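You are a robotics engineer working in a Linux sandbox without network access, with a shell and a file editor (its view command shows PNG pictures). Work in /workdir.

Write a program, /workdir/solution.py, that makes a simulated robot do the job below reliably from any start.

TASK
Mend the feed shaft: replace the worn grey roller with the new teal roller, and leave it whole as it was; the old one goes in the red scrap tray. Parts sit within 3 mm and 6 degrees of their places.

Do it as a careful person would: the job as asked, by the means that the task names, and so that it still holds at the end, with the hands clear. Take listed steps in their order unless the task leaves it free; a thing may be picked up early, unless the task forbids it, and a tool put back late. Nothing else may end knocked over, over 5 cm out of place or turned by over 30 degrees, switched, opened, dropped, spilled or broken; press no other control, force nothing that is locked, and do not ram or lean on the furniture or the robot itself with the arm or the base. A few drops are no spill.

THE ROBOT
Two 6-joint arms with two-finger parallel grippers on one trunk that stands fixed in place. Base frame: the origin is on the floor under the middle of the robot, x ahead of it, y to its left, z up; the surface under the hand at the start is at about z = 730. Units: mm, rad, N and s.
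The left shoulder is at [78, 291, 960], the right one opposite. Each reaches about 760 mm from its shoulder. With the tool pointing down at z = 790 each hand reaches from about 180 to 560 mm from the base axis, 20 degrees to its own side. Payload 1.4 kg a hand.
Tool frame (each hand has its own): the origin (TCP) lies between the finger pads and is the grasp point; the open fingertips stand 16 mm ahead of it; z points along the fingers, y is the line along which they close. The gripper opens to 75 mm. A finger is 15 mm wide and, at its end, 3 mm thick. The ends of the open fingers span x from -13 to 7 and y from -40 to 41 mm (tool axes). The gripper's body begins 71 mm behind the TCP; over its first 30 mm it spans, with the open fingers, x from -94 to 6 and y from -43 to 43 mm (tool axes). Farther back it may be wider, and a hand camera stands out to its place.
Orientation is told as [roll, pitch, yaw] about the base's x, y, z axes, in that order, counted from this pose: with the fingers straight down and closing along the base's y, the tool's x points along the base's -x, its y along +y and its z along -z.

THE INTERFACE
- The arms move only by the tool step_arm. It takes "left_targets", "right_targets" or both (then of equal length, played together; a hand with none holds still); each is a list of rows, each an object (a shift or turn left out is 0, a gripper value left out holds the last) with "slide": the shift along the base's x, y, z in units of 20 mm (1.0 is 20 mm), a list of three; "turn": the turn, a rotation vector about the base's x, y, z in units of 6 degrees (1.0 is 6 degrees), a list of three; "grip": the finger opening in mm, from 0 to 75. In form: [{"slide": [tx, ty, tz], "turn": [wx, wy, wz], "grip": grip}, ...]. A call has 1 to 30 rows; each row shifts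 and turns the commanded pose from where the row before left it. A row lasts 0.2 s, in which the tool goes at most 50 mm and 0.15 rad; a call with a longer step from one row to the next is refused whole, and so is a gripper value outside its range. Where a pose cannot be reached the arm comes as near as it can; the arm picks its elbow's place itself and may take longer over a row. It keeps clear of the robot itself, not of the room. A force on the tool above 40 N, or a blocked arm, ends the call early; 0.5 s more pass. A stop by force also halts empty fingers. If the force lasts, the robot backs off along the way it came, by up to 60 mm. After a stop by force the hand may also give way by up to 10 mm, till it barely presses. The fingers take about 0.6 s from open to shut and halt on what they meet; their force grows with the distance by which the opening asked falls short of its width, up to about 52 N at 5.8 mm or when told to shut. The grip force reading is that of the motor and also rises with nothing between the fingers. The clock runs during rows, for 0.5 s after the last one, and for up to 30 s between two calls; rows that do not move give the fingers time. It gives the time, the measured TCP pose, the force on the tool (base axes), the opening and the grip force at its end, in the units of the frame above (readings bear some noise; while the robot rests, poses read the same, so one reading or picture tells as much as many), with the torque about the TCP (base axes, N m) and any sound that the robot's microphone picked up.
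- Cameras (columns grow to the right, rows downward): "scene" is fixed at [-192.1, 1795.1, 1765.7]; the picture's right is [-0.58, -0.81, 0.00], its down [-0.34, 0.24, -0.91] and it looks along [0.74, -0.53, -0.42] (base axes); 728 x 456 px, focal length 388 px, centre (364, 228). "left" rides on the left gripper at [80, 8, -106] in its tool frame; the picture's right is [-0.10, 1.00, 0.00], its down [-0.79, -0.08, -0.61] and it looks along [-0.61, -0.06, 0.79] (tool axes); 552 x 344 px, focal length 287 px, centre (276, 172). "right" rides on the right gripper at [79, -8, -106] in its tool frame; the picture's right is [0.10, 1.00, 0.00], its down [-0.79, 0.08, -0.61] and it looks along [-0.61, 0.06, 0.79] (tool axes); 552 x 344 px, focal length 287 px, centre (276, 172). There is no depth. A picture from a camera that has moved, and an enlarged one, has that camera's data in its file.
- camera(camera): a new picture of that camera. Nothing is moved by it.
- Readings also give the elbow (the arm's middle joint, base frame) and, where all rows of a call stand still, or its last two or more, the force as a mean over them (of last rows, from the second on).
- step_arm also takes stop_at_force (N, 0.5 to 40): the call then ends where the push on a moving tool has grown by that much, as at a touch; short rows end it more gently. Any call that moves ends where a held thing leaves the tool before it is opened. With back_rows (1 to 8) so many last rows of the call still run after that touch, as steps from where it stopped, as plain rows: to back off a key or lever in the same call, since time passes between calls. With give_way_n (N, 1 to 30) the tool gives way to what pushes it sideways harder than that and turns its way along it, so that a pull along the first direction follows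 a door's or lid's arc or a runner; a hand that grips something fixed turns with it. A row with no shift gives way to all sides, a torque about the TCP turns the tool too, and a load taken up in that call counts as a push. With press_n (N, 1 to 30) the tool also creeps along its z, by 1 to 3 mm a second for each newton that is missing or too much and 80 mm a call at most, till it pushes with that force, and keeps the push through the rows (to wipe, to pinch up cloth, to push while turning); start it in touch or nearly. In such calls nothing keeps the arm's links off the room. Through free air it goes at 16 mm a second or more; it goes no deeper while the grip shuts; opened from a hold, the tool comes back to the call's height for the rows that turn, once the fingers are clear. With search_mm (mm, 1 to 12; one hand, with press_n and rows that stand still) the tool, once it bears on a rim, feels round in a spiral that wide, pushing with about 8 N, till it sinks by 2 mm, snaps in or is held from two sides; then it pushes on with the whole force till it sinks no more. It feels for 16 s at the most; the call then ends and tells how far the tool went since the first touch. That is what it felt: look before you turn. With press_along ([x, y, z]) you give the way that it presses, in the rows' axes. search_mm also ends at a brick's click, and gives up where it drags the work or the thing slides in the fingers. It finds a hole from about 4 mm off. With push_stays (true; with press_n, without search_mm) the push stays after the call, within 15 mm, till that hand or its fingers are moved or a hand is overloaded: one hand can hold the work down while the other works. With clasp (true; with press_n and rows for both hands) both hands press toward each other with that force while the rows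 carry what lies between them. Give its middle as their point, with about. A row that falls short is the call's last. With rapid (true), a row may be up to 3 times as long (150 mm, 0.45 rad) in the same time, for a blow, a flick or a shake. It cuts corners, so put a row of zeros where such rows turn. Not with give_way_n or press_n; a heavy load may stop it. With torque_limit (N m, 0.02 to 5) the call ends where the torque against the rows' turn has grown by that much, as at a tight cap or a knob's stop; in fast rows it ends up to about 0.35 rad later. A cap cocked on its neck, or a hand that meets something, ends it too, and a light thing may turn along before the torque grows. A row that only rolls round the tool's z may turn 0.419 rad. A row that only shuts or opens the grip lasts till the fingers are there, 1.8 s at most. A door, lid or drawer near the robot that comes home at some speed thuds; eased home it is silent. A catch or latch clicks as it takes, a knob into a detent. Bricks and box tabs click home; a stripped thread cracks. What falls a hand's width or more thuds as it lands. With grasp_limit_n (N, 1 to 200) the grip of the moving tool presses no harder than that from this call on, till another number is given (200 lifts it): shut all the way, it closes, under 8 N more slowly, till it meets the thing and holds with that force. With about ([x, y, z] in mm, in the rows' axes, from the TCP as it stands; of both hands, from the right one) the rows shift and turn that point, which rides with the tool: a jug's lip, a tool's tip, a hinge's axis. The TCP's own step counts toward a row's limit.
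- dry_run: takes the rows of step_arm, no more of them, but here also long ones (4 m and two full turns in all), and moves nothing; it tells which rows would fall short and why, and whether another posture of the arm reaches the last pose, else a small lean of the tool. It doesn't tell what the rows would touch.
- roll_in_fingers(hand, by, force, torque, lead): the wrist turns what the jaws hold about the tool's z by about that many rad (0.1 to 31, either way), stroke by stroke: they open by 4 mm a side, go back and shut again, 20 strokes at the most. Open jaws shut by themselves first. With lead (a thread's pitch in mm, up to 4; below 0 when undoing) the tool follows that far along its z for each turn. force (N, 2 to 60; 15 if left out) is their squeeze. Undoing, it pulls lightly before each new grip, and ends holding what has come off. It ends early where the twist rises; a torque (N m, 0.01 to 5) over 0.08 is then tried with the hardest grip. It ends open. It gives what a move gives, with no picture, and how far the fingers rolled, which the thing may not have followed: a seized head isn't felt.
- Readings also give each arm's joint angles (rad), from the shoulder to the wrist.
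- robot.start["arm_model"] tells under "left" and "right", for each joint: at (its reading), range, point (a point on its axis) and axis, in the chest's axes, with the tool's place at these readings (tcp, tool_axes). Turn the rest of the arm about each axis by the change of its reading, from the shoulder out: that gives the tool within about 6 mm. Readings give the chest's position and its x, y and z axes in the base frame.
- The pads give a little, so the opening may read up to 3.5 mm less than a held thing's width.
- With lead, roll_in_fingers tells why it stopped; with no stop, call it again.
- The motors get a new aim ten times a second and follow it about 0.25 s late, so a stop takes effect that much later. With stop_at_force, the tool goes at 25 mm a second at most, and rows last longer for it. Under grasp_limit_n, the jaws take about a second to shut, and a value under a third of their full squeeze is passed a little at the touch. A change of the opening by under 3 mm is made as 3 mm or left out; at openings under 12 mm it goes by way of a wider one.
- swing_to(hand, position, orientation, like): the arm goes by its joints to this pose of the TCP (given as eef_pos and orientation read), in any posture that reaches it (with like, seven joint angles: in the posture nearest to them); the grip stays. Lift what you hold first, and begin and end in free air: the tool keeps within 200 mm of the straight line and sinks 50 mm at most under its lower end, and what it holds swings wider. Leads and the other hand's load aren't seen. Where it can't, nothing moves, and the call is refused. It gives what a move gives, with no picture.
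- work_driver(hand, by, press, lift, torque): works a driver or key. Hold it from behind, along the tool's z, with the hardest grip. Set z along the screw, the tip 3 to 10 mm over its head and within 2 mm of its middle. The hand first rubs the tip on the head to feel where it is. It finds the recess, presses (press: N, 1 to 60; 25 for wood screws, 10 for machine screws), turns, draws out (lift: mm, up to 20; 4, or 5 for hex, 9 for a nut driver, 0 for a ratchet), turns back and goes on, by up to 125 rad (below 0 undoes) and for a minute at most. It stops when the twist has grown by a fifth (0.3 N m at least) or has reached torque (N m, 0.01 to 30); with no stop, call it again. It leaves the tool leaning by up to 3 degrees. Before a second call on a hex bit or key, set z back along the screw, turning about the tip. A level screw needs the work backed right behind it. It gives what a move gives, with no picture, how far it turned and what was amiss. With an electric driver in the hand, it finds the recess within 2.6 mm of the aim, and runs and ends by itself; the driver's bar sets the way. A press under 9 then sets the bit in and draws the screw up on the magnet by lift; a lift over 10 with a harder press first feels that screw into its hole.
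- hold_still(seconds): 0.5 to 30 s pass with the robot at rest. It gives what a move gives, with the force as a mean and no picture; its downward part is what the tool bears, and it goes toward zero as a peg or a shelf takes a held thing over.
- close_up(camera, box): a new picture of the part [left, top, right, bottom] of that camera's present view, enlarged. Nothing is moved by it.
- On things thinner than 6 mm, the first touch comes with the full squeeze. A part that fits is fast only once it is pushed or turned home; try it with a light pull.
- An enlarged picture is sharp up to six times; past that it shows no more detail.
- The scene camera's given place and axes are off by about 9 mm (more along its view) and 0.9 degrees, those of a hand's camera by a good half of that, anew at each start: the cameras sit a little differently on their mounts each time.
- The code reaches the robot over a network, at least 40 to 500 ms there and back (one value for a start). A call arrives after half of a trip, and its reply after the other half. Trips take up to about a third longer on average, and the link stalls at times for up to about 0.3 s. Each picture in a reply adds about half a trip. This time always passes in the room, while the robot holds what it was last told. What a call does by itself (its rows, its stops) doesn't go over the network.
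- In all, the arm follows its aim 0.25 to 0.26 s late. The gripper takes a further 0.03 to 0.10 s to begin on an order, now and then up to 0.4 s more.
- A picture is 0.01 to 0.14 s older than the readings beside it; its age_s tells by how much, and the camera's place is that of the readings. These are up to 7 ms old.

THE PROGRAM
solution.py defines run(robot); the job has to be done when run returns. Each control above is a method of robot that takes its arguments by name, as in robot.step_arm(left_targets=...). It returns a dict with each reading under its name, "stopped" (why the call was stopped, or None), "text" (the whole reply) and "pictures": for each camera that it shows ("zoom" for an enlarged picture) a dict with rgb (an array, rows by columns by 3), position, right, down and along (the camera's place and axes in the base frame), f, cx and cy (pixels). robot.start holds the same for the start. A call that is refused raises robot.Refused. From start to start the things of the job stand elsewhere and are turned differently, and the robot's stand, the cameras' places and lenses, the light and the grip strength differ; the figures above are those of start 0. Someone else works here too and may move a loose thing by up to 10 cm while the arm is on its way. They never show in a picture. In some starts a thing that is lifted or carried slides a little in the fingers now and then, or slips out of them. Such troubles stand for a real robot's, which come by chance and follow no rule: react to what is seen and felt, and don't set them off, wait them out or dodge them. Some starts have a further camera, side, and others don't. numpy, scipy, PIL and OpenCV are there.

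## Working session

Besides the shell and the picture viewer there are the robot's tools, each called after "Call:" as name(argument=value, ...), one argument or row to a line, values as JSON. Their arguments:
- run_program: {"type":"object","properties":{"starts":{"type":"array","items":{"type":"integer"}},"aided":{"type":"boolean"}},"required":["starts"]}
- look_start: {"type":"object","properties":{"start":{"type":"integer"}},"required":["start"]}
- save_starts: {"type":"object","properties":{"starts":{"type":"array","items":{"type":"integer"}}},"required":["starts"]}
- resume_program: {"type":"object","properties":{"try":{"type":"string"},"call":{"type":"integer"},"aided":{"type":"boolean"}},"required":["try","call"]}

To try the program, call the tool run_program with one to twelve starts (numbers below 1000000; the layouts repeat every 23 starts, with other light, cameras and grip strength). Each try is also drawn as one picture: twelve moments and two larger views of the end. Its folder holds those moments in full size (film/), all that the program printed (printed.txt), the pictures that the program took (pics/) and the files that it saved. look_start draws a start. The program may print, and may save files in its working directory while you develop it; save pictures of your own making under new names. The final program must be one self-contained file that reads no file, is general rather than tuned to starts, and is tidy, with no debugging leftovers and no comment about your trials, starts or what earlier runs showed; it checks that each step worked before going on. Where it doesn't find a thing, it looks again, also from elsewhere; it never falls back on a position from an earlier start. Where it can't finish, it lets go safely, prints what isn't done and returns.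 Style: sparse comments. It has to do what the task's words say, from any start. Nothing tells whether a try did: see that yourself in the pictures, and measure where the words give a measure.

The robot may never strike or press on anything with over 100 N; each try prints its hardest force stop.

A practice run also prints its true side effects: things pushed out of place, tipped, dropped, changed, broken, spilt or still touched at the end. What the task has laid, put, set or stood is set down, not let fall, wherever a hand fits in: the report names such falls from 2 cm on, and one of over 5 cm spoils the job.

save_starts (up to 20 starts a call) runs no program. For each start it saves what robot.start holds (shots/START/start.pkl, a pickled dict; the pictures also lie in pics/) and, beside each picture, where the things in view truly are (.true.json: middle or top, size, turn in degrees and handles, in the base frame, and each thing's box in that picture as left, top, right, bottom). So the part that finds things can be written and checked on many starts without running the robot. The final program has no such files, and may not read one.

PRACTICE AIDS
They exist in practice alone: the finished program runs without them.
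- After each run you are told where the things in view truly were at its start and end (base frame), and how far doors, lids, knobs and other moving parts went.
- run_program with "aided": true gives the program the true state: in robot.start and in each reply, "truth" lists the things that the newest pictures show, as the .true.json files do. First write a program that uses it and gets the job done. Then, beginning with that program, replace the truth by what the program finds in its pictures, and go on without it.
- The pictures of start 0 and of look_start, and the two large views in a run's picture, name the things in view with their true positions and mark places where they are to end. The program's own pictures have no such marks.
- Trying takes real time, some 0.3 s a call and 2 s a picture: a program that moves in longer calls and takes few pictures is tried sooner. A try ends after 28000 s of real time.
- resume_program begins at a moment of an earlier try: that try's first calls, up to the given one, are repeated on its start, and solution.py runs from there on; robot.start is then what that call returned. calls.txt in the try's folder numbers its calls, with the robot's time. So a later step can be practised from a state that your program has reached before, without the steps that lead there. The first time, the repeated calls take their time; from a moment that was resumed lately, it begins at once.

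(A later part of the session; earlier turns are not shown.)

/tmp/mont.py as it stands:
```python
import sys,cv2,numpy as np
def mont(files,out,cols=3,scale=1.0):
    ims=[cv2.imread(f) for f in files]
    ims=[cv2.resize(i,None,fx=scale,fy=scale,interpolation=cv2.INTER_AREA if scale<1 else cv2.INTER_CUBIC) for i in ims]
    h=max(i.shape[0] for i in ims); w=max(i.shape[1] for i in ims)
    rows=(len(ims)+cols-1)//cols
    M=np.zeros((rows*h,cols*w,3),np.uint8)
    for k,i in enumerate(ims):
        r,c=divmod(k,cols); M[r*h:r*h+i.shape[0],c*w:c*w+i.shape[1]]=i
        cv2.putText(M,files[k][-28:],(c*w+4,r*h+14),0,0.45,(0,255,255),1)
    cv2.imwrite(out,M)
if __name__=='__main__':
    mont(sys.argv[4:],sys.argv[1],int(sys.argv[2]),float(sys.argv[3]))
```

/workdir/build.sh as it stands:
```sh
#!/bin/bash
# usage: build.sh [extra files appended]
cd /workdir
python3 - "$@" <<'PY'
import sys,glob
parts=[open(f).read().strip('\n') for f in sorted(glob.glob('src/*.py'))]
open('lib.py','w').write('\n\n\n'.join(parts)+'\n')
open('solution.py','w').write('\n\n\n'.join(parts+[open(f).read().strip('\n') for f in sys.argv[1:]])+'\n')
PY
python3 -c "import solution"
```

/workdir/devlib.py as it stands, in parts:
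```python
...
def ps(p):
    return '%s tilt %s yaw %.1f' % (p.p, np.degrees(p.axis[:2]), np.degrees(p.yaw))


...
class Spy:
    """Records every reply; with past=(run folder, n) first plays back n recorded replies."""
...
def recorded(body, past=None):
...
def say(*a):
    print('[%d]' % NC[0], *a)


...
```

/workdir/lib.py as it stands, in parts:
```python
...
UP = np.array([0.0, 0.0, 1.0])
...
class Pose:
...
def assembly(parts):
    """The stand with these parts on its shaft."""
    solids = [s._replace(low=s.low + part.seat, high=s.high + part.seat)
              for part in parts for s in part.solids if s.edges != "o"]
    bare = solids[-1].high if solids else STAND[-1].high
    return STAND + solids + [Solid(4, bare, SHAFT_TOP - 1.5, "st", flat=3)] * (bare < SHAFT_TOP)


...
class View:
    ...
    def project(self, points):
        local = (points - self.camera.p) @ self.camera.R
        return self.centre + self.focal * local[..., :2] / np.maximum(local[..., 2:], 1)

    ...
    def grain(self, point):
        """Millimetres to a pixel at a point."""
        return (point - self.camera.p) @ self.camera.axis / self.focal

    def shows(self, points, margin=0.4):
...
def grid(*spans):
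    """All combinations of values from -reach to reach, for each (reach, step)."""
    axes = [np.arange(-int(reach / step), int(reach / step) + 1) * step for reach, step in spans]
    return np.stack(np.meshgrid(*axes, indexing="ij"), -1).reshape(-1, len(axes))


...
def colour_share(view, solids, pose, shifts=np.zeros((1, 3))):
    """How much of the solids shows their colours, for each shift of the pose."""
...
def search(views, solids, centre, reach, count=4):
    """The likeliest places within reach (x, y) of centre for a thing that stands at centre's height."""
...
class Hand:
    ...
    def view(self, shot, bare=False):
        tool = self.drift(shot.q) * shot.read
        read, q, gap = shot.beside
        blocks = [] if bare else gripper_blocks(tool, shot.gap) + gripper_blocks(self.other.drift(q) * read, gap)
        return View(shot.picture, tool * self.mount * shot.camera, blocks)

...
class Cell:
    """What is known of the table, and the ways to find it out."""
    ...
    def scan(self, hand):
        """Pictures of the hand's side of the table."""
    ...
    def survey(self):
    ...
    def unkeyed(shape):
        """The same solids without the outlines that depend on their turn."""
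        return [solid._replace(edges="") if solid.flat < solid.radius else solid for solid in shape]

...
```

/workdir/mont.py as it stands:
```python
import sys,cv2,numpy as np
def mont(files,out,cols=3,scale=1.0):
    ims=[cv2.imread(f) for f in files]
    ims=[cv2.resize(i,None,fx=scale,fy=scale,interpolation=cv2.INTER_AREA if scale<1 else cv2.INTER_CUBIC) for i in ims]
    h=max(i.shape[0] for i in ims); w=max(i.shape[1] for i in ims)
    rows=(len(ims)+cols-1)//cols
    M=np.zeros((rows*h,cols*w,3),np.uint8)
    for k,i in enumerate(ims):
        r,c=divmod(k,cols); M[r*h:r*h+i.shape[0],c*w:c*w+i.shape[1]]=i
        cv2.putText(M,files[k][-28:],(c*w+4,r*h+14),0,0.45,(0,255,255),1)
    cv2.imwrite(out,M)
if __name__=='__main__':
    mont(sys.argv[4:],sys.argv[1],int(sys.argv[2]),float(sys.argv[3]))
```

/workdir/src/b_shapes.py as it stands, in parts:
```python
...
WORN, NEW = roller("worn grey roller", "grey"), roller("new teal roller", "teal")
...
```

```bash
cd /workdir && cat src/d_hand.py src/e_cell.py
```

```text
Shot = namedtuple("Shot", "picture camera read q gap beside")


class Hand:
    def __init__(self, robot, side):
        start = robot.start
        self.robot, self.side, self.other = robot, side, None
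        self.arm = Arm(start["arm_model"][side], Pose(start["chest position"], np.array(start["chest axes"]).T))
        self.shoulder = self.arm.points[0]
        self.offsets, self.lag, self.mount = np.zeros(6), np.zeros(6), Pose()
        self.note(start)
        self.command = self.read
        self.whole = None
        self.heard = ""
        self.home = Pose([260, np.sign(self.shoulder[1]) * 340, TABLE + 230], attitude(0, rad(10)))

    def note(self, reply):
        side = self.side
        turn = Rotation.from_euler("xyz", reply[side + "_orientation"]).as_matrix()
        self.read = Pose(reply[side + "_eef_pos"], turn @ attitude(0, 0))
        self.q = np.array(reply[side + "_joint angles"])[JOINTS]
        self.gap, self.squeeze = reply[side + "_finger_gap"], reply[side + "_finger_force"]
        self.force = np.array(reply[side + "_ft_force"])

    def drift(self, q):
        """What takes the tool's pose as read to its pose in the world."""
        return self.arm.forward(q + self.offsets)[0] * self.arm.forward(q)[0].inv

    @property
    def pose(self):
        return self.drift(self.q) * self.read

    def yaw_to(self, point):
        return bearing(point - self.shoulder)

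    def aim(self, goal, push=(0, 0, 0)):
        """The command that holds the tool at goal while it pushes with that force."""
        q = self.q + self.arm.inverse(goal)[0] - self.arm.inverse(self.pose)[0]
        tool, jacobian = self.arm.forward(q)
        bent = self.arm.forward(q + jacobian[:3].T @ push / 1000 / JOINT_STIFFNESS)[0]
        wanted = bent * tool.inv * self.drift(q).inv * goal
        return Pose(wanted.p + self.lag[:3], spin(self.lag[3:]) @ wanted.R)

    def play(self, rows, **options):
        """Runs the rows and tells whether all of them were carried out."""
        for first in range(0, len(rows), 30):
            reply = self.robot.step_arm(**{self.side + "_targets": rows[first:first + 30]}, **options)
            self.note(reply)
            self.other.note(reply)
            self.heard = reply["text"].partition("heard:")[2].partition("\n")[0]
            if reply["stopped"] or "out of reach" in reply["text"]:
                self.command = Pose(self.read.p + self.lag[:3], spin(self.lag[3:]) @ self.read.R)
                return False
        return True

    def move(self, *goals, step=40, push=(0, 0, 0), free=True, rest=1, **options):
        """Goes through the goals by at most step a row; free says that the tool ends out of touch."""
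        rows = []
        for goal in goals:
            command = self.aim(goal, push)
            shift, turn = command.p - self.command.p, spin_of(command.R @ self.command.R.T)
            count = int(max(norm(shift) / step, norm(turn) / 0.12)) + 1
            rows += [{"slide": (shift / count / 20).tolist(), "turn": (turn / count / rad(6)).tolist()}] * count
            self.command = command
        done = self.play(rows + [{}] * rest, **options)
        if done and free:
            lag = np.r_[self.command.p - self.read.p, spin_of(self.command.R @ self.read.R.T)]
            self.lag += 0.4 * (lag - self.lag)
        return done

    def travel(self, goal, **options):
        """Goes up, across above everything on the table, and down to the goal."""
        here = self.pose
        height = max(TABLE + 185, min(here.p[2], goal.p[2]))
        first, last = (pose + UP * max(height - pose.p[2], 0) for pose in (here, goal))
        if norm(here.p - goal.p) < 60 and norm(spin_of(here.R.T @ goal.R)) < 0.3:
            route = [goal]
        else:
            route = [first, first.toward(last, 0.5), last, goal]
        if not self.move(*route, **options) and norm(self.pose.p - goal.p) > 15:
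            raise Trouble(f"the {self.side} hand didn't get where it should")

    def withdraw(self):
        if norm(self.pose.p - self.home.p) > 30:
            self.travel(self.home)

    def viewpoint(self, point, distance, turn=0.0, pitches=(15, 25, 5, 35, -5, 45)):
        """A pose from which the camera sees a point clear of the fingers."""
        for pitch, share in product(rad(pitches), (1, 0.5, 0)):
            yaw = self.yaw_to(point) + share * turn
            axes = attitude(yaw, pitch)
            pose = Pose(point - distance * attitude(yaw, pitch + rad(22))[:, 2] - axes @ CAMERA, axes)
            if self.arm.reaches(pose):
                return pose
        return None

    def settle(self, goal, within=1.5, tries=3):
        for _ in range(tries):
            self.move(goal, step=10)
            if norm(self.pose.p - goal.p) < within:
                return True
        return False

    def grip(self, opening, force=200):
        self.play([{"grip": float(opening)}, {}, {}], grasp_limit_n=force)

    def shoot(self, point=None, span=None):
        """A picture, enlarged to span millimetres from top to bottom round the point if one is given."""
        if point is None:
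            self.whole = self.framed(self.robot.camera(camera=self.side)["pictures"][self.side])
            return self.whole
        whole = self.view(self.whole._replace(read=self.read, q=self.q), bare=True)
        half = whole.size / 2 * np.clip(span / whole.grain(point) / whole.size[1], 1 / 6, 1)
        middle = np.clip(whole.project(point), half, whole.size - half)
        box = np.round(np.r_[middle - half, middle + half]).astype(int).tolist()
        return self.framed(self.robot.close_up(camera=self.side, box=box)["pictures"]["zoom"])

    def framed(self, picture):
        axes = Rotation.from_matrix(np.array([picture[k] for k in ("right", "down", "along")]).T).as_matrix()
        return Shot(picture, self.read.inv * Pose(picture["position"], axes), self.read, self.q, self.gap,
                    (self.other.read, self.other.q, self.other.gap))

    def view(self, shot, bare=False):
        tool = self.drift(shot.q) * shot.read
        read, q, gap = shot.beside
        blocks = [] if bare else gripper_blocks(tool, shot.gap) + gripper_blocks(self.other.drift(q) * read, gap)
        return View(shot.picture, tool * self.mount * shot.camera, blocks)

    def look(self, point=None, span=None):
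        return self.view(self.shoot(point, span))

    def calibrate_mount(self, shots):
        """Finds where the camera truly sits from the outline of the fingers."""
        views = [View(shot.picture, shot.camera) for shot in shots]
        shape = partial(finger_outline, shots[0].gap)
        shifts = grid((14, 0.7), (14, 0.7), (18, 2)) @ views[0].camera.R.T
        widest = sorted(views, key=lambda view: view.focal)[:3]
        start = Pose(shifts[sum(match(view, shape, Pose(), shifts) for view in widest).argmax()])
        found = fit(views, shape, start, (5, 5, 0.006, 0.006), (4, 3, 2, 2))
        self.mount = found.pose.inv
        return found.quality


def calibrate_joints(hands, sightings, guess):
    """Finds the joint offsets that make all sightings (hand, shot, stand in tool axes) agree on one upright stand."""
    def misses(x):
        for hand, offsets in zip(hands, x[2:].reshape(-1, 6)):
            hand.offsets = offsets.copy()
        middle = np.r_[x[:2], TABLE + 60]
        seen = [hand.drift(shot.q) * shot.read * stand for hand, shot, stand in sightings]
        return np.concatenate([np.r_[pose(60 * UP) - middle, 150 * pose.axis[:2]] for pose in seen] + [x[2:] / 0.05])

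    start = np.r_[guess[:2], np.zeros(6 * len(hands))]
    best = least_squares(misses, start, loss="soft_l1", f_scale=1.5, x_scale=np.r_[1, 1, [0.003] * 6 * len(hands)]).x
    return np.r_[best[:2], TABLE], np.median(np.abs(misses(best)))
Grasp = namedtuple("Grasp", "tool width")  # the tool's pose in the part's frame, and the part's width there


def grasps(part, pitch=None):
    """The ways of holding a part by its sides."""
    pitch, radius, flat = part.pitch if pitch is None else pitch, part.body.radius, part.body.flat

    def grasp(yaw, width, centre=0.0):
        return Grasp(tip_at([centre, 0, part.hold] - 3 * heading(yaw), yaw, pitch), width)

    if flat > radius:
        return [grasp(yaw, 2 * radius) for yaw in rad(np.arange(0, 360, 10))]
    return ([grasp(rad(end + skew), 2 * radius) for end in (0, 180) for skew in (-22, -11, 0, 11, 22)]
            + [grasp(rad(yaw), radius + flat, (flat - radius) / 2) for yaw in (-90, 90)])


def facing(tool):
    """The yaw of a tool pose."""
    return bearing(tool.R[:, 1]) - np.pi / 2


class Cell:
    """What is known of the table, and the ways to find it out."""

    def __init__(self, robot):
        self.hands = self.left, self.right = Hand(robot, "left"), Hand(robot, "right")
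        self.left.other, self.right.other = self.right, self.left
        self.stand = self.tray = self.table = None
        self.stack = [WORN, SPACER, FEED, GEAR, CAP]
        self.places = {}

    def scan(self, hand):
        """Pictures of the hand's side of the table."""
        hand.other.withdraw()
        shots = []
        for yaw, pitch in ((15, 3), (25, 28), (-15, 20)):
            side = np.sign(hand.shoulder[1])
            hand.travel(Pose([290, side * 190, TABLE + 260], attitude(rad(-side * yaw), rad(pitch))))
            shots.append(hand.shoot())
        return shots

    def survey(self):
        scans = [(hand, shot) for hand in self.hands for shot in self.scan(hand)]
        middle, reach = np.array([520, 0, TABLE]), (240, 480)
        shape = assembly(self.stack)
        for place in search([hand.view(shot) for hand, shot in scans], self.unkeyed(shape), middle, reach):
            sightings = self.calibrate(place)
            if sightings:
                break
        else:
            raise Trouble("the feed shaft wasn't found")
        views = [hand.view(shot) for hand, shot in scans]
        close = [hand.view(shot) for hand, shot, _ in sightings]
        poses = [hand.drift(shot.q) * shot.read * stand for hand, shot, stand in sightings]
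        poses = [Pose(pose.p, swing(UP, pose.axis)) for pose in poses]
        turn = best_turn(close, [shape[len(STAND)]] + [s._replace(edges="") for s in shape[len(STAND) + 2:]], poses)
        fits = [fit([view], shape, pose * upright(UP * 0, turn), (3, 3, 0.02, 0.2)) for view, pose in zip(close, poses)]
        self.stand = upright(self.stand.p, turn + np.median([wrap(found.pose.yaw - turn) for found in fits]))
        for place in search(views, NEW.solids, middle + 9 * UP, reach, 1):
            self.places[NEW] = Pose(place)
        self.tray = self.tray_in(views, middle)
        self.table = TableMap(views + close, self.stand)

    @staticmethod
    def unkeyed(shape):
        """The same solids without the outlines that depend on their turn."""
        return [solid._replace(edges="") if solid.flat < solid.radius else solid for solid in shape]

    def calibrate(self, place):
        """Looks at the stand from several sides and calibrates both arms on it."""
        shape, sightings = self.unkeyed(assembly(self.stack)), []
        for hand in self.hands:
            hand.other.withdraw()
            shots, stand = [], Pose(place)
            for pitch, turn, back, height in ((8, 0, 130, 170), (29, 29, 110, 120), (46, 0, 130, 90),
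                                              (29, -29, 110, 120), (29, 0, 90, 130)):
                yaw = hand.yaw_to(stand.p) + rad(turn)
                goal = Pose(stand.p + height * UP - back * heading(yaw), attitude(yaw, rad(pitch)))
                if not hand.arm.reaches(goal, 0.05):
                    continue
                hand.move(goal) if shots else hand.travel(goal)
                shot = hand.shoot(stand(60 * UP), 210)
                found = track(hand.view(shot), shape, stand, 25 if shots else 55, (30, 30, 0.1, 0.01), 0.06)
                if found:
                    shots.append(shot)
                    stand = found
                elif not shots:
                    break
            if len(shots) < 3:
                return None
            hand.calibrate_mount(shots)
            for shot in shots:
                found = track(hand.view(shot), shape, stand, 25, (30, 30, 0.1, 0.01), 0.06)
                sightings += [(hand, shot, shot.read.inv * found)] if found else []
        place, error = calibrate_joints(self.hands, sightings, place)
        if error > 1.5:
            raise Trouble("the views of the shaft don't agree")
        self.stand = Pose(place)
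        return sightings

    @staticmethod
    def tray_in(views, near):
        """The middle of the scrap tray, from the view that shows it most completely."""
        best = (0.35, None)
        for view in views:
            pixels = blob(view, "red", near)
            if pixels is not None:
                points = view.at_height(pixels, TABLE + 20)[:, :2].astype(np.float32)
                centre, sides, _ = cv2.minAreaRect(points)
                best = min(best, (np.abs(np.array(sides) / 128 - 1).max(), np.r_[centre, TABLE + 4]), key=lambda b: b[0])
        return best[1]

    def strain(self, hand, tool, lean=0.0):
        """How far a tool pose is turned from the arm's easiest yaw."""
        return abs(wrap(facing(tool) - hand.yaw_to(tool.p) - lean))

    def fits(self, hand, tool, gap, part=None, on_table=True):
        """Whether the hand can come down to a pose without touching anything but the part."""
        points = tool(gripper_points(round(gap)))
        height = points[:, 2] - TABLE
        apart = norm((points - self.stand.p)[:, :2])
        hit = (height < 0.5) | (apart < 36) & (height < 150) | (apart < 55) & (height < 28)
        for other, place in self.places.items():
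            if other is not part:
                hit |= (norm((points - place.p)[:, :2]) < other.body.radius + 8) & (height < other.length + 16)
        if on_table:
            hit |= (self.table.room_at(points) < 4) & (height < 38)
        return not hit.any() and hand.arm.reaches(tool) and hand.arm.reaches(tool + 120 * UP, 0.03)

    def spots(self, part):
        """Free places on the table beside and before the stand, the handiest first."""
        spots = self.stand.p + grid((260, 12), (320, 12), (0, 1))
        spots[:, 2] = TABLE
        room, apart = self.table.room_at(spots), norm(spots - self.stand.p)
        good = (room > part.body.radius + 16) & (apart > 88) & (spots[:, 0] < self.stand.p[0] + 40)
        for other, place in self.places.items():
            if other is not part:
                good &= norm((spots - place.p)[:, :2]) > 56
        if self.tray is not None:
            good &= norm((spots - self.tray)[:, :2]) > 95
        cost = apart - 3 * np.minimum(room, 55) + 0.3 * np.abs(norm((spots - self.left.shoulder)[:, :2]) - 450)
        return spots[good][np.argsort(cost[good])]

    def sight_stand(self, hand, stack=None):
        """Updates the stand's pose from a new picture and tells whether it is there with that stack."""
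        view = hand.look(self.stand(62 * UP), 175)
        found = track(view, assembly(self.stack if stack is None else stack), self.stand, 10, (5, 3, 0.02, 0.002))
        if found:
            self.stand = found
        return view if found else None
```

```bash
cd /workdir && cat devlib.py; cat /tmp/rp.py; cat /tmp/exp016.py
```

```text
import pickle, time
np.set_printoptions(precision=2, suppress=True, linewidth=200)


def overlay(view, shape, pose, s=1, reach=2.5):
    im = cv2.resize((255 * (view.rgb[..., ::-1] / 255.) ** .7).astype('u1'), None, fx=s, fy=s, interpolation=cv2.INTER_CUBIC)
    P, T, _ = seen_edges(view, shape, pose, 3 * view.grain(pose.p))
    if len(P):
        q, n, w = view.edges(pose(P), T @ pose.R.T, reach); u = view.project(pose(P)); e = ((u - q) * n).sum(1)
        for a, b, c in zip(u, e, w):
            cv2.circle(im, tuple(np.round((a + .5) * s - .5).astype(int).tolist()), 1 if s > 1 else 0, (0, 255, 0) if abs(b) < 1 and c > .3 else (0, 0, 255), -1)
    return im


def sheet(ims, out, cols=3):
    h = max(i.shape[0] for i in ims); w = max(i.shape[1] for i in ims)
    M = np.zeros(((len(ims) + cols - 1) // cols * h, cols * w, 3), 'u1')
    for k, i in enumerate(ims):
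        M[k // cols * h:k // cols * h + i.shape[0], k % cols * w:k % cols * w + i.shape[1]] = i
    cv2.imwrite(out, M)


def ps(p):
    return '%s tilt %s yaw %.1f' % (p.p, np.degrees(p.axis[:2]), np.degrees(p.yaw))


NC = [0]


class Done(BaseException):
    pass


class Spy:
    """Records every reply; with past=(run folder, n) first plays back n recorded replies."""
    def __init__(s, robot, past=None):
        s.robot, s.log, s.past = robot, [], []
        s.Refused = getattr(robot, 'Refused', KeyError)
        if past:
            old = pickle.load(open('/workdir/' + past[0] + '/rec.pkl', 'rb'))
            s.past = old[1:past[1] + 1]; s.start = s.thaw(old[0][2]); s.log.append(old[0])
        else:
            s.start = robot.start; s.log.append(('start', {}, s.freeze(s.start)))
        s.last = s.start; NC[0] = 0

    def freeze(s, r):
        return dict(r, pictures={k: dict(p, rgb=cv2.imencode('.png', p['rgb'])[1].tobytes()) for k, p in r.get('pictures', {}).items()})

    def thaw(s, r):
        return dict(r, pictures={k: dict(p, rgb=cv2.imdecode(np.frombuffer(p['rgb'], 'u1'), 1)) for k, p in r.get('pictures', {}).items()})

    def save(s):
        pickle.dump(s.log, open('rec.pkl', 'wb'))

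    def __getattr__(s, name):
        def call(**kw):
            while s.past and name in ('camera', 'close_up') and s.past[0][0] == 'step_arm':
                s.log.append(s.past.pop(0)); NC[0] += 1; print('  (replay skips a move)')
            if s.past and name == 'step_arm' and s.past[0][0] != name:
                print('  (replay drops a move)'); return s.moved
            if s.past:
                item = s.past.pop(0); assert item[0] == name, (NC[0], item[0], name)
                r = s.thaw(item[2])
                if not s.past: print('==== live from', NC[0] + 1)
            elif s.robot is None:
                raise Done()
            else:
                r = getattr(s.robot, name)(**kw); item = (name, kw, s.freeze(r))
            s.log.append(item); NC[0] += 1; s.last = r
            if name == 'step_arm': s.moved = r
            ex = [l for l in r['text'].split('\n') if l and not l.startswith(('left_', 'right_', 'time_s', 'chest', 'left joints', 'right joints', 'head pan'))]
            if name not in ('camera', 'close_up') and (ex or r['stopped']): print('  !', NC[0], r['stopped'], ex)
            return r
        return call


def recorded(body, past=None):
    def run(robot):
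        spy = Spy(robot, past)
        try:
            body(spy)
        finally:
            spy.save()
    return run


def say(*a):
    print('[%d]' % NC[0], *a)


def truth(robot, *names):
    return [(t['name'][-9:], t.get('centre'), t.get('yaw'), t.get('tilt')) for t in robot.last.get('truth', []) if any(n in t['name'] for n in names)]


import sys,io,contextlib; sys.path.insert(0,'/workdir')
def replay(src,run,n=10**6,quiet=True):
    G={}; exec(open('/workdir/lib.py').read()+open('/workdir/devlib.py').read()+open(src).read(),G)
    V={}; look=G['Hand'].look
    def lk(s,*a,**k):
        v=look(s,*a,**k); v.tool=s.pose; v.gap=s.gap; V[G['NC'][0]]=v; return v
    G['Hand'].look=lk
    spy=G['Spy'](None,(run,n))
    with contextlib.redirect_stdout(io.StringIO() if quiet else sys.stdout):
        try: G['body'](spy)
        except G['Done']: pass
    return G,V,spy
def body(robot):
    H, st = setup(robot); L, R = H
    import os; say(os.getcwd(), os.path.exists('/workdir/NOTES.md'))
    a = R.yaw_to(st); pit = rad(55)
    for roll in (rad(90), rad(-90)):
        say(roll, R.arm.inverse(Pose(st + 30 * UP, attitude(a, pit, roll))))
    Rr = attitude(a, pit, rad(-90)); hold = Pose(st + 18 * UP - 19 * heading(a) - Rr @ [0, 0, 16] + 2 * UP, Rr)
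    R.grip(0)
    R.move(hold + (-60 * heading(a) + 90 * UP)); R.move(hold + (-15 * heading(a) + 10 * UP), step=20)
    b = L.yaw_to(st); g = tip_at(st + 119 * UP - 3 * heading(b), b, rad(30))
    L.grip(45); L.move(g + (-60 * heading(b) + 10 * UP))
    L.look(); R.settle(hold + 3 * UP); R.look(); L.look(st + 30 * UP, 100)
    for F in (5, 15, 28):
        R.move(hold, push=-F * UP, step=5, free=False); say('hold', F, R.force, ps(hold.inv * R.pose), truth(robot, 'stand'))
    v = L.look(st + 70 * UP, 170); f = fit([v], STACK, hunt(v, STACK, Pose(st), 8), (20, 20, .1, .01)); say(ps(f.pose), f.quality)
    st = f.pose(124 * UP) - 124 * UP
    g = tip_at(st + 119 * UP - 3 * heading(b), b, rad(30))
    L.move(g, step=15); L.settle(g); L.look(st + 124 * UP, 60)
    L.grip(0); say(L.gap, L.squeeze, L.force); g = L.pose
    for F in range(3, 37, 3):
        L.move(g + F / 6 * UP, push=F * UP, step=3, free=False, rest=2); say('pull', F, L.force, L.pose.p - g.p, R.force, truth(robot, 'stand', 'cap'))
        if L.pose.p[2] - g.p[2] > 12: break
    L.move(g + 40 * UP); L.look()
    R.move(hold + 2 * UP, step=5); R.move(hold + (-15 * heading(a) + 10 * UP), hold + (-90 * heading(a) + 90 * UP)); R.grip(75)
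    L.move(g + 40 * UP + -50 * heading(b))
    R.move(R.home)
    SH = [Solid(4, 30, 124, "s", 1)]
    stack = [WORN, SPACER, FEED, GEAR]
    spots = {CAP.name: st + [-70, 120, 0], GEAR.name: st + [-10, 110, 0], FEED.name: st + [-110, 65, 0], SPACER.name: st + [-110, 0, 0], WORN.name: st + [-70, -100, 0]}
    TIPH = {CAP.name: 2, GEAR.name: 1.5, FEED.name: 8, SPACER.name: 3, WORN.name: 12}

    def park(part, pit):
        p = spots[part.name]; c = L.yaw_to(p); g = tip_at(p + TIPH[part.name] * UP - 3 * heading(c), c, pit)
        L.move(g + 140 * UP, g + 15 * UP); L.move(g + 4 * UP, step=5)
        for d in (0, -3):
            L.move(g + d * UP, step=2, free=False); say('down', d, L.pose.p - g.p, L.force, truth(robot, part.name.split()[-1]))
        L.grip(2 * part.solids[0].radius + 20); L.move(g + 50 * UP, step=20)
        L.move(Pose(p + 75 * UP - 35 * heading(c), attitude(c, -0.15))); L.look(p + 12 * UP, 40)
        say('parked', truth(robot, part.name.split()[-1])); L.move(g + 140 * UP)

    park(CAP, rad(30))
    while stack:
        part = stack[-1]; pit = rad(38 if part is WORN else 30)
        shape = BASE + SH + sum([[s._replace(edges='') if p is WORN else s for s in raised(p, p.seat)] for p in stack], [])
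        if part is WORN: b = rad(-129 + 90 + 0)
        h = part.seat + TIPH[part.name]
        g = tip_at(st + h * UP - 3 * heading(b), b, pit)
        L.grip(2 * part.solids[0].radius + 20); L.move(g + (-50 * heading(b) + 60 * UP), g + (-50 * heading(b)))
        v = L.look(st + 60 * UP, 170); f = fit([v], shape, hunt(v, shape, Pose(st), 8), (20, 20, .02, .01)); say(part.name, ps(f.pose), f.quality)
        S = Pose(f.pose.p, swing(UP, f.pose.axis)); g = S * tip_at(h * UP - 3 * heading(b), b, pit)
        L.move(g, step=15); L.settle(g); L.grip(0); say(L.gap, L.squeeze, L.force); g = L.pose
        up = 124 + 12 - part.seat
        for z in np.linspace(0, up, 1 + int(up / 15))[1:]:
            L.move(g + z * S.axis, step=6); say('lift', L.pose.p - g.p, L.force, truth(robot, 'stand', part.name.split()[-1]))
        L.look(); L.look(L.pose([0, 0, 12]), 60)
        stack.pop(); park(part, pit)
    for pit, back, z in ((.8, 60, 115), (-0.2, 45, 190)):
        L.move(Pose(st + z * UP - heading(b) * back, attitude(b, pit))); L.look(); L.look(st + 122 * UP, 25)


run = recorded(body, ('runs/015_start0', 54))
```

View /workdir/start0/pics/000_right.png

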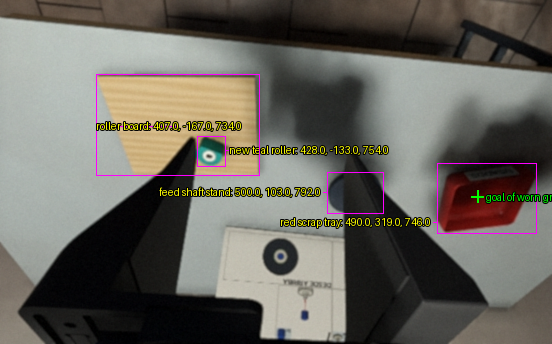

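```bash
cd /workdir && ls runs/016_start0 runs/016_start0/pics | head -80; cat shots/0/pics/*right*.true.json | head -c 3000; python3 - <<'E'
import json,glob,numpy as np
for s in range(20):
    T={}
    for f in glob.glob(f'shots/{s}/pics/*.true.json'):
        d=json.load(open(f))
        if isinstance(d,dict): d=d.get('things',d)
        for t in d:
            T[t['name']]=t
    print(s,[(k[:14],np.round(v.get('centre',v.get('top',[0]))).astype(int).tolist(),v.get('yaw')) for k,v in T.items() if any(w in k for w in ('teal','tray','stand','board'))])
E
```

```text
runs/016_start0:
calls.txt
film
film.png
pics
printed.txt
rec.pkl
solution.py

runs/016_start0/pics:
078_zoom.json
078_zoom.png
083_zoom.json
083_zoom.png
090_left.json
090_left.png
091_zoom.json
091_zoom.png
101_zoom.json
101_zoom.png
106_zoom.json
106_zoom.png
116_left.json
116_left.png
117_zoom.json
117_zoom.png
126_zoom.json
126_zoom.png
131_zoom.json
131_zoom.png
141_left.json
141_left.png
142_zoom.json
142_zoom.png
151_zoom.json
151_zoom.png
156_zoom.json
156_zoom.png
168_left.json
168_left.png
169_zoom.json
169_zoom.png
178_zoom.json
178_zoom.png
181_left.json
181_left.png
182_zoom.json
182_zoom.png
184_left.json
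184_left.png
185_zoom.json
185_zoom.png
{"time_s": 0.0, "things": [{"name": "feed shaft stand", "centre": [500.0, 103.0, 792.0], "size": [90.0, 90.0, 124.0], "yaw": -129.0, "tilt": 0, "foot_top_z": [730.0, 854.0], "box": [327, 172, 383, 213]}, {"name": "new teal roller", "centre": [428.0, -133.0, 754.0], "size": [36.0, 28.0, 30.0], "yaw": -110.0, "tilt": 0, "foot_top_z": [739.0, 769.0], "box": [197, 136, 225, 166]}, {"name": "shaft spacer", "centre": [500.0, 103.0, 798.0], "size": [15.0, 14.0, 16.0], "yaw": -129.0, "tilt": 0, "foot_top_z": [790.0, 806.0]}, {"name": "feed roller", "centre": [500.0, 103.0, 819.0], "size": [24.0, 23.0, 26.0], "yaw": -129.0, "tilt": 0, "foot_top_z": [806.0, 832.0]}, {"name": "drive gear", "centre": [500.0, 103.0, 839.0], "size": [34.0, 34.0, 14.0], "yaw": -129.0, "tilt": 0, "foot_top_z": [832.0, 846.0]}, {"name": "retaining cap", "centre": [500.0, 103.0, 854.0], "size": [17.0, 17.0, 14.0], "yaw": -129.0, "tilt": 0, "foot_top_z": [847.0, 861.0]}, {"name": "worn grey roller", "centre": [503.0, 101.0, 775.0], "size": [36.0, 28.0, 30.0], "yaw": -129.0, "tilt": 0, "foot_top_z": [760.0, 790.0]}, {"name": "scrap", "top": [490.0, 319.0, 734.0], "size": [114.0, 114.0], "yaw": -73.0}, {"name": "roller board", "centre": [407.0, -167.0, 734.0], "size": [200.0, 160.0, 9.0], "yaw": -85.0, "tilt": 0, "foot_top_z": [730.0, 739.0], "box": [96, 74, 259, 175]}, {"name": "red scrap tray", "centre": [490.0, 319.0, 746.0], "size": [120.0, 120.0, 32.0], "yaw": -73.0, "tilt": 0, "foot_top_z": [730.0, 762.0], "box": [437, 163, 536, 233]}]}0 [('feed shaft sta', [500, 103, 792], -129.0), ('new teal rolle', [428, -133, 754], -110.0), ('roller board', [407, -167, 734], -85.0), ('red scrap tray', [490, 319, 746], -73.0)]
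1 [('feed shaft sta', [480, 20, 792], -81.0), ('new teal rolle', [491, -262, 754], -4.0), ('red scrap tray', [521, 194, 746], -125.0), ('roller board', [546, -271, 734], -97.0)]
2 [('feed shaft sta', [419, -61, 792], -51.0), ('new teal rolle', [602, -52, 754], 120.0), ('red scrap tray', [302, 103, 746], -43.0), ('roller board', [614, -139, 734], -32.0)]
3 [('feed shaft sta', [466, -89, 792], -143.0), ('new teal rolle', [435, -288, 754], -26.0), ('roller board', [465, -308, 734], -84.0), ('red scrap tray', [541, 163, 746], -92.0)]
4 [('feed shaft sta', [465, 207, 792], -98.0), ('new teal rolle', [440, -126, 754], -48.0), ('roller board', [459, -33, 734], -91.0), ('red scrap tray', [491, 363, 746], -97.0)]
5 [('feed shaft sta', [464, 80, 792], -99.0), ('new teal rolle', [591, -199, 752], 153.0), ('roller board', [490, -129, 734], -80.0), ('red scrap tray', [513, 288, 746], -78.0)]
6 [('feed shaft sta', [513, 86, 792], -44.0), ('new teal rolle', [388, -211, 754], -142.0), ('roller board', [426, -188, 734], -72.0), ('red scrap tray', [440, 284, 746], -126.0)]
7 [('feed shaft sta', [526, 65, 792], -85.0), ('new teal rolle', [446, -215, 754], 74.0), ('red scrap tray', [453, 281, 746], -117.0), ('roller board', [457, -127, 734], -93.0)]
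8 [('feed shaft sta', [479, 37, 792], -136.0), ('new teal rolle', [434, -271, 754], 71.0), ('roller board', [505, -227, 734], -105.0), ('red scrap tray', [546, 205, 746], -114.0)]
9 [('feed shaft sta', [442, 64, 792], -77.0), ('new teal rolle', [645, -122, 754], 156.0), ('red scrap tray', [304, 193, 746], -33.0)]
10 [('feed shaft sta', [547, 94, 792], -133.0), ('new teal rolle', [529, -225, 754], -28.0), ('red scrap tray', [498, 243, 746], -87.0), ('roller board', [509, -136, 734], -82.0)]
11 [('feed shaft sta', [464, 1, 792], -98.0), ('new teal rolle', [399, -255, 754], -8.0), ('red scrap tray', [396, 152, 746], -112.0), ('roller board', [383, -231, 734], -76.0)]
12 [('feed shaft sta', [472, -76, 792], -124.0), ('new teal rolle', [545, -277, 752], -154.0), ('roller board', [447, -287, 734], -63.0), ('red scrap tray', [465, 127, 746], -94.0)]
13 [('feed shaft sta', [440, 51, 792], -12.0), ('new teal rolle', [624, -154, 754], -153.0), ('red scrap tray', [285, 161, 746], -50.0), ('roller board', [601, -194, 734], -48.0)]
14 [('feed shaft sta', [473, 148, 792], -91.0), ('new teal rolle', [398, -24, 754], 161.0), ('roller board', [380, -96, 734], -73.0), ('red scrap tray', [422, 336, 746], -95.0)]
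15 [('feed shaft sta', [470, 191, 792], -55.0), ('new teal rolle', [450, -90, 754], 39.0), ('roller board', [502, -15, 734], -82.0), ('red scrap tray', [521, 351, 746], -72.0)]
16 [('feed shaft sta', [472, -8, 792], -82.0), ('new teal rolle', [430, -259, 754], 179.0), ('red scrap tray', [457, 166, 746], -78.0), ('roller board', [508, -277, 734], -78.0)]
17 [('feed shaft sta', [478, 63, 792], -108.0), ('new teal rolle', [393, -240, 754], -47.0), ('roller board', [408, -147, 734], -96.0), ('red scrap tray', [479, 259, 746], -87.0)]
18 [('feed shaft sta', [434, 35, 792], -86.0), ('new teal rolle', [400, -174, 754], -173.0), ('roller board', [336, -149, 734], -148.0), ('red scrap tray', [613, 128, 746], -145.0)]
19 [('feed shaft sta', [478, 106, 792], -153.0), ('new teal rolle', [494, -103, 754], -151.0), ('red scrap tray', [579, 323, 746], -67.0), ('roller board', [533, -147, 734], -102.0)]
```

```bash
cd /workdir && cat > exp.py <<'E'
def body(robot):
    c = Cell(robot); t = time.process_time()
    c.survey()
    say('stand', ps(c.stand), 'teal', c.places.get(NEW) and c.places[NEW].p, 'tray', c.tray, 'cpu %.0f' % (time.process_time() - t))


run = recorded(body)
E
./build.sh devlib.py exp.py
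```

```text
(no output)
```

Call:
run_program(
  starts=[0,2],
  aided=true,
)

```text
start 0: the program crashed; ended at 18 s after 14 calls; force stops 0; side effects: none; picture: runs/017_start0/film.png
truly, at the start (base frame, mm): feed shaft stand middle [500.0, 103.0, 792.0], turned -129.0 degrees; new teal roller middle [428.0, -133.0, 754.0], turned -110.0 degrees; shaft spacer middle [500.0, 103.0, 798.0], turned -129.0 degrees; feed roller middle [500.0, 103.0, 819.0], turned -129.0 degrees; drive gear middle [500.0, 103.0, 839.0], turned -129.0 degrees; retaining cap middle [500.0, 103.0, 854.0], turned -129.0 degrees; worn grey roller middle [503.0, 101.0, 775.0], turned -129.0 degrees; scrap top [490.0, 319.0, 734.0], turned -73.0 degrees; roller board middle [407.0, -167.0, 734.0], turned -85.0 degrees; red scrap tray middle [490.0, 319.0, 746.0], turned -73.0 degrees
truly, at the end (base frame, mm): feed shaft stand middle [500.0, 103.0, 792.0], turned -129.0 degrees; new teal roller middle [428.0, -133.0, 754.0], turned -110.0 degrees; shaft spacer middle [500.0, 103.0, 798.0], turned -129.0 degrees; feed roller middle [500.0, 103.0, 819.0], turned -129.0 degrees; drive gear middle [500.0, 103.0, 839.0], turned -129.0 degrees; retaining cap middle [500.0, 103.0, 854.0], turned -129.0 degrees; worn grey roller middle [503.0, 101.0, 775.0], turned -129.0 degrees; scrap top [490.0, 319.0, 734.0], turned -73.0 degrees; roller board middle [407.0, -167.0, 734.0], turned -85.0 degrees; red scrap tray middle [490.0, 319.0, 746.0], turned -73.0 degrees
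Traceback (most recent call last):
  File "solution.py", line 993, in run
    body(spy)
    ~~~~^^^^^
  File "solution.py", line 1009, in body
    c.survey()
    ~~~~~~~~^^
  File "solution.py", line 811, in survey
    raise Trouble("the feed shaft wasn't found")
<run_path>.Trouble: the feed shaft wasn't found

start 2: the program crashed; ended at 20 s after 14 calls; force stops 0; side effects: none; picture: runs/017_start2/film.png
truly, at the start (base frame, mm): feed shaft stand middle [419.0, -61.0, 792.0], turned -51.0 degrees; new teal roller middle [602.0, -52.0, 754.0], turned 120.0 degrees; shaft spacer middle [419.0, -61.0, 798.0], turned -51.0 degrees; feed roller middle [419.0, -61.0, 819.0], turned -51.0 degrees; drive gear middle [419.0, -61.0, 839.0], turned -51.0 degrees; retaining cap middle [419.0, -61.0, 854.0], turned -51.0 degrees; worn grey roller middle [422.0, -58.0, 775.0], turned -51.0 degrees; scrap top [302.0, 103.0, 734.0], turned -43.0 degrees; red scrap tray middle [302.0, 103.0, 746.0], turned -43.0 degrees; roller board middle [614.0, -139.0, 734.0], turned -32.0 degrees; feed shaft leaflet middle [674.0, 176.0, 863.0], turned -47.0 degrees
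truly, at the end (base frame, mm): feed shaft stand middle [419.0, -61.0, 792.0], turned -51.0 degrees; bronze bush middle [419.0, -61.0, 755.0], turned -51.0 degrees; new teal roller middle [602.0, -52.0, 754.0], turned 120.0 degrees; shaft spacer middle [419.0, -61.0, 798.0], turned -51.0 degrees; feed roller middle [419.0, -61.0, 819.0], turned -51.0 degrees; drive gear middle [419.0, -61.0, 839.0], turned -51.0 degrees; retaining cap middle [419.0, -61.0, 854.0], turned -51.0 degrees; worn grey roller middle [422.0, -58.0, 775.0], turned -51.0 degrees; scrap top [302.0, 103.0, 734.0], turned -43.0 degrees; red scrap tray middle [302.0, 103.0, 746.0], turned -43.0 degrees; school goods board middle [375.0, 304.0, 569.0], turned -45.0 degrees; roller board middle [614.0, -139.0, 734.0], turned -32.0 degrees
Traceback (most recent call last):
  File "solution.py", line 993, in run
    body(spy)
    ~~~~^^^^^
  File "solution.py", line 1009, in body
    c.survey()
    ~~~~~~~~^^
  File "solution.py", line 811, in survey
    raise Trouble("the feed shaft wasn't found")
<run_path>.Trouble: the feed shaft wasn't found
```

```bash
cd /workdir && python3 mont.py v/a.png 3 0.8 runs/017_start0/pics/*.png runs/017_start2/pics/*.png && cat runs/017_start0/printed.txt | head
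```

```text
Traceback (most recent call last):
  File "solution.py", line 993, in run
    body(spy)
    ~~~~^^^^^
  File "solution.py", line 1009, in body
    c.survey()
```

View /workdir/v/a.png

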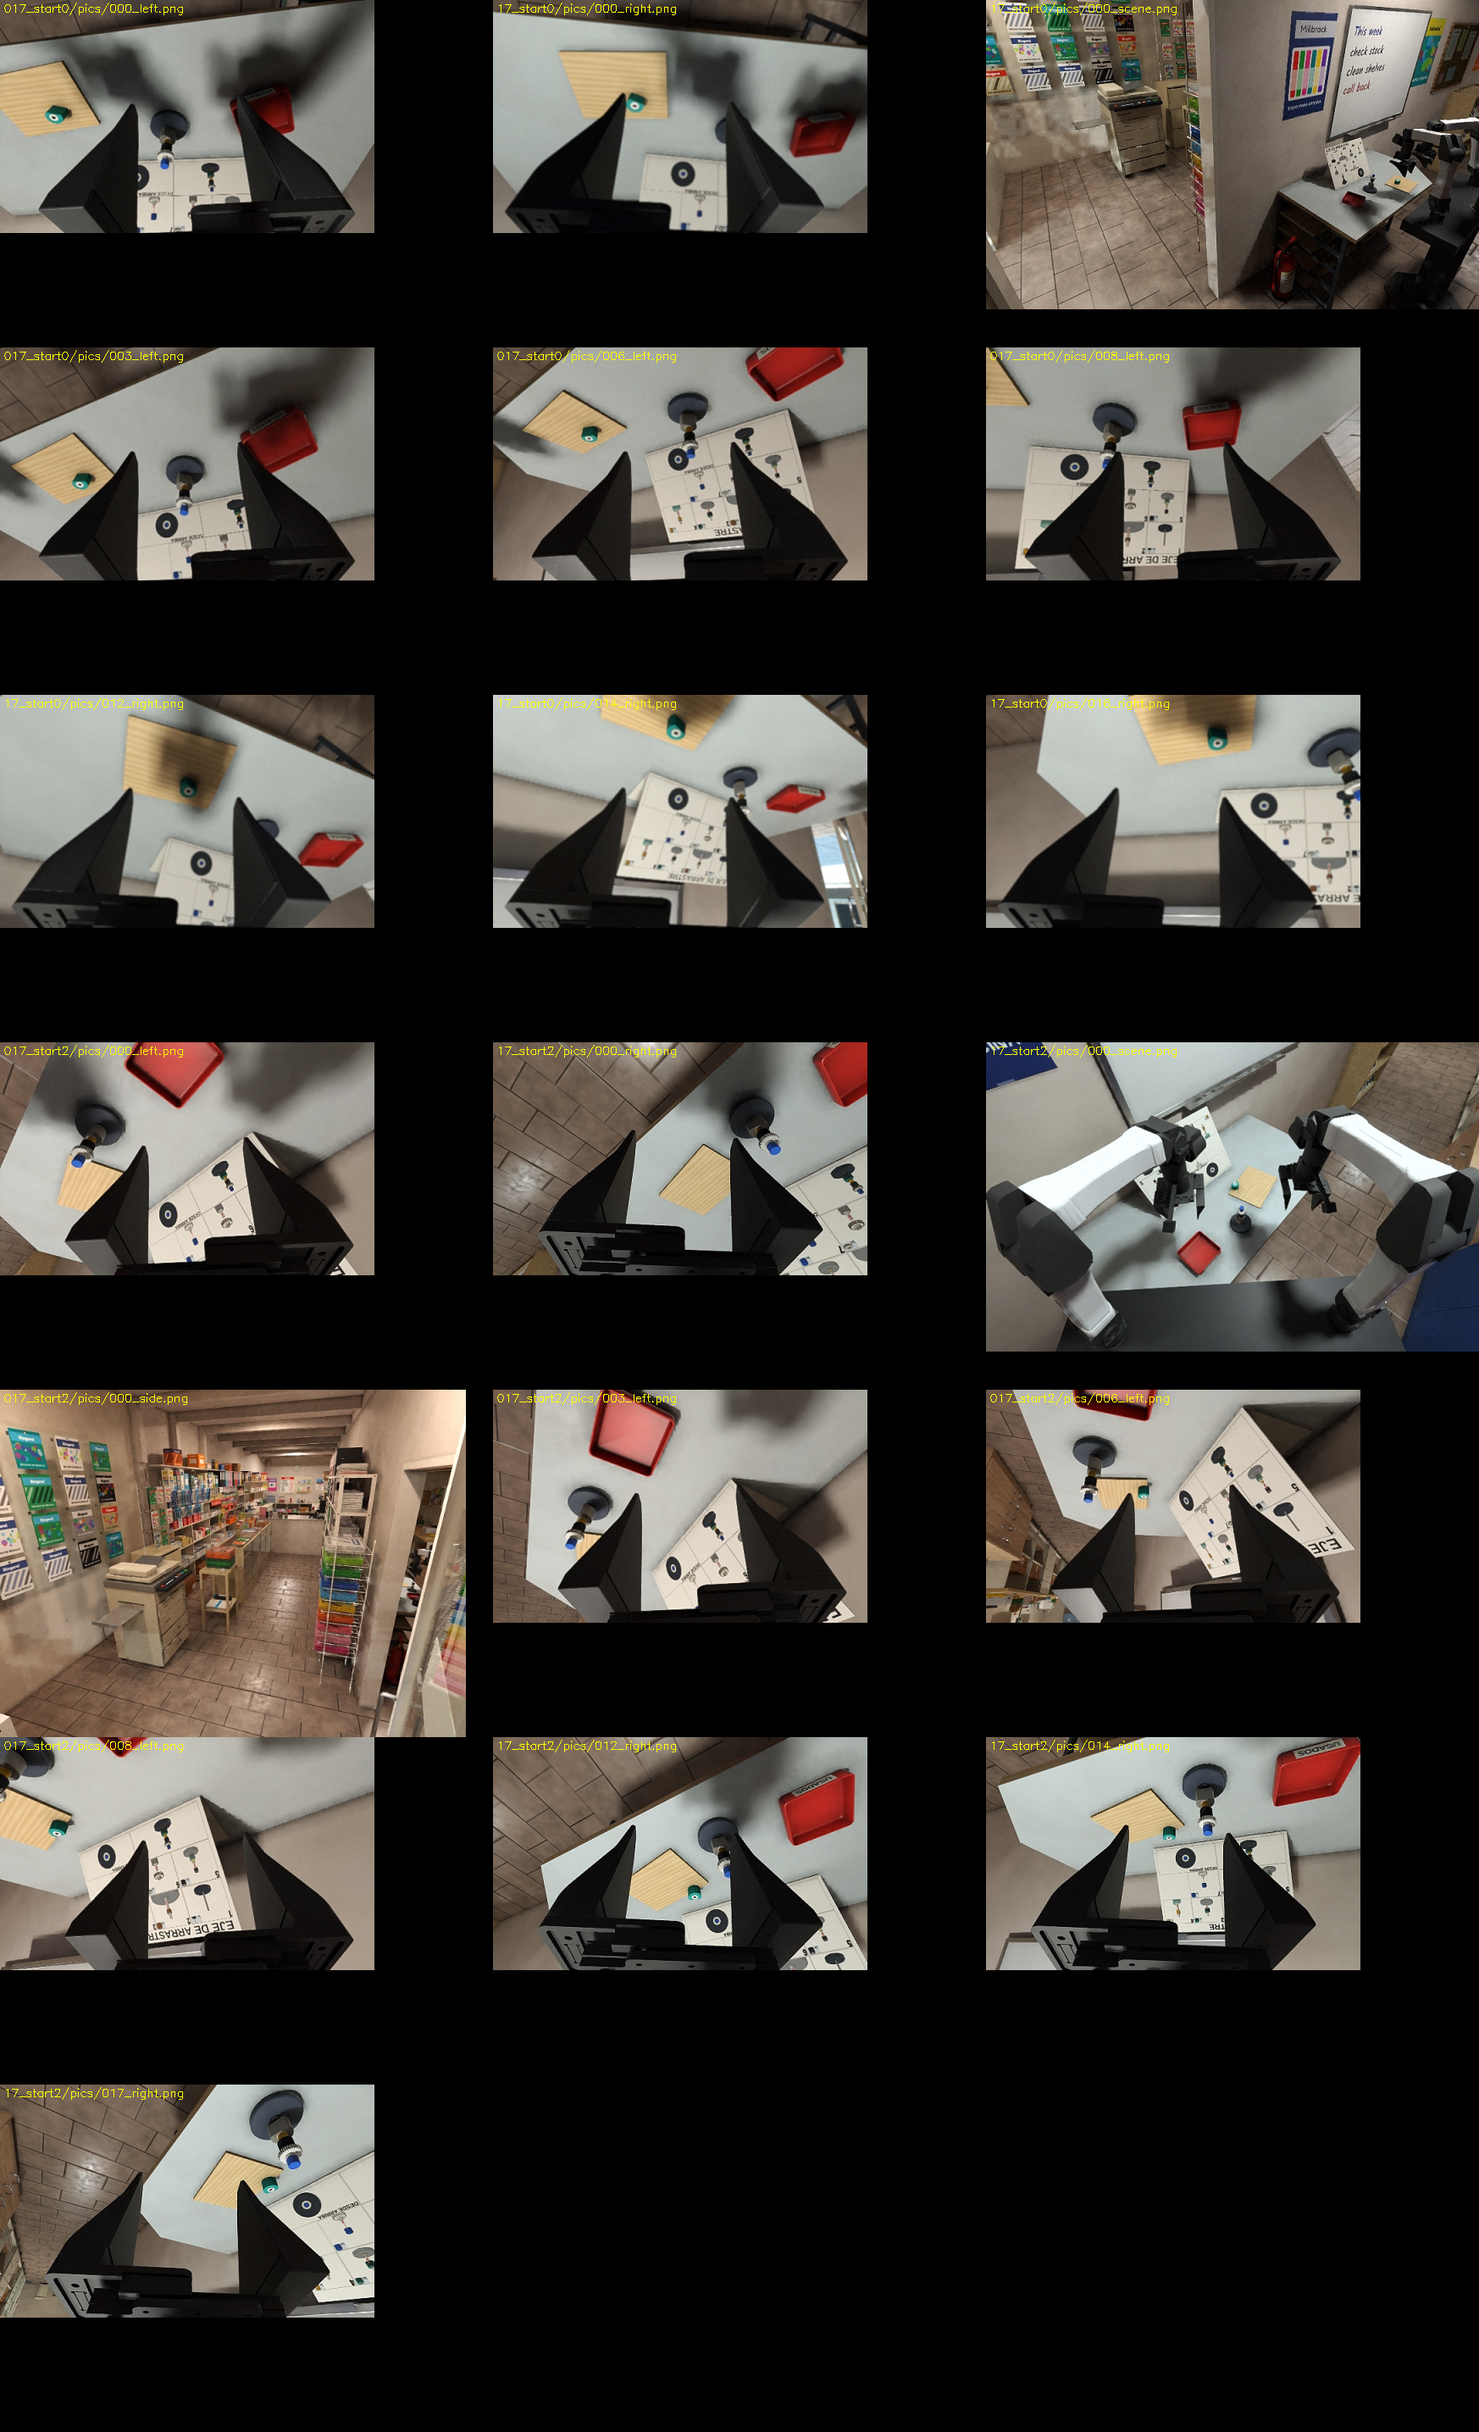

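```bash
cd /workdir && cat > /tmp/off.py <<'E'
import sys,io,contextlib; sys.path.insert(0,'/workdir')
exec(open('/workdir/lib.py').read()+open('/workdir/devlib.py').read())
def scans_of(run):
    spy=Spy(None,(run,10**6)); c=Cell(spy)
    with contextlib.redirect_stdout(io.StringIO()):
        scans=[(h,s) for h in c.hands for s in c.scan(h)]
    return c,scans
E
cat > /tmp/t.py <<'E'
exec(open('/tmp/off.py').read())
c,scans=scans_of('runs/017_start0')
views=[h.view(s) for h,s in scans]
shape=c.unkeyed(assembly(c.stack))
P=Pose([500,103,730])
for v in views:
    print(v.grain(P.p), v.project(P.p), v.shows(np.array([P.p+9*UP,P.p+[0,20,9]])), colour_share(v,shape,P), colour_share(v,shape,P,grid((31,2),(31,2),(0,1))).max())
print(search(views,shape,np.array([520,0,730.]),(240,480)))
E
python3 /tmp/t.py
```

```text
1.6635601839208243 [269.93 171.77] [False False] [0.] 0.9566614
1.5546175151875523 [285.35  78.1 ] [False False] [0.] 0.98955375
1.504403363478304 [191.95  93.9 ] [False False] [0.] 0.93939394
1.82430989899632 [384.11 200.31] [False False] [0.] 0.6666667
1.8644519763381229 [363.27 120.39] [False False] [0.] 0.76166457
1.3911293841458976 [513.79  78.29] [False False] [0.] 0.977904
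[]
```

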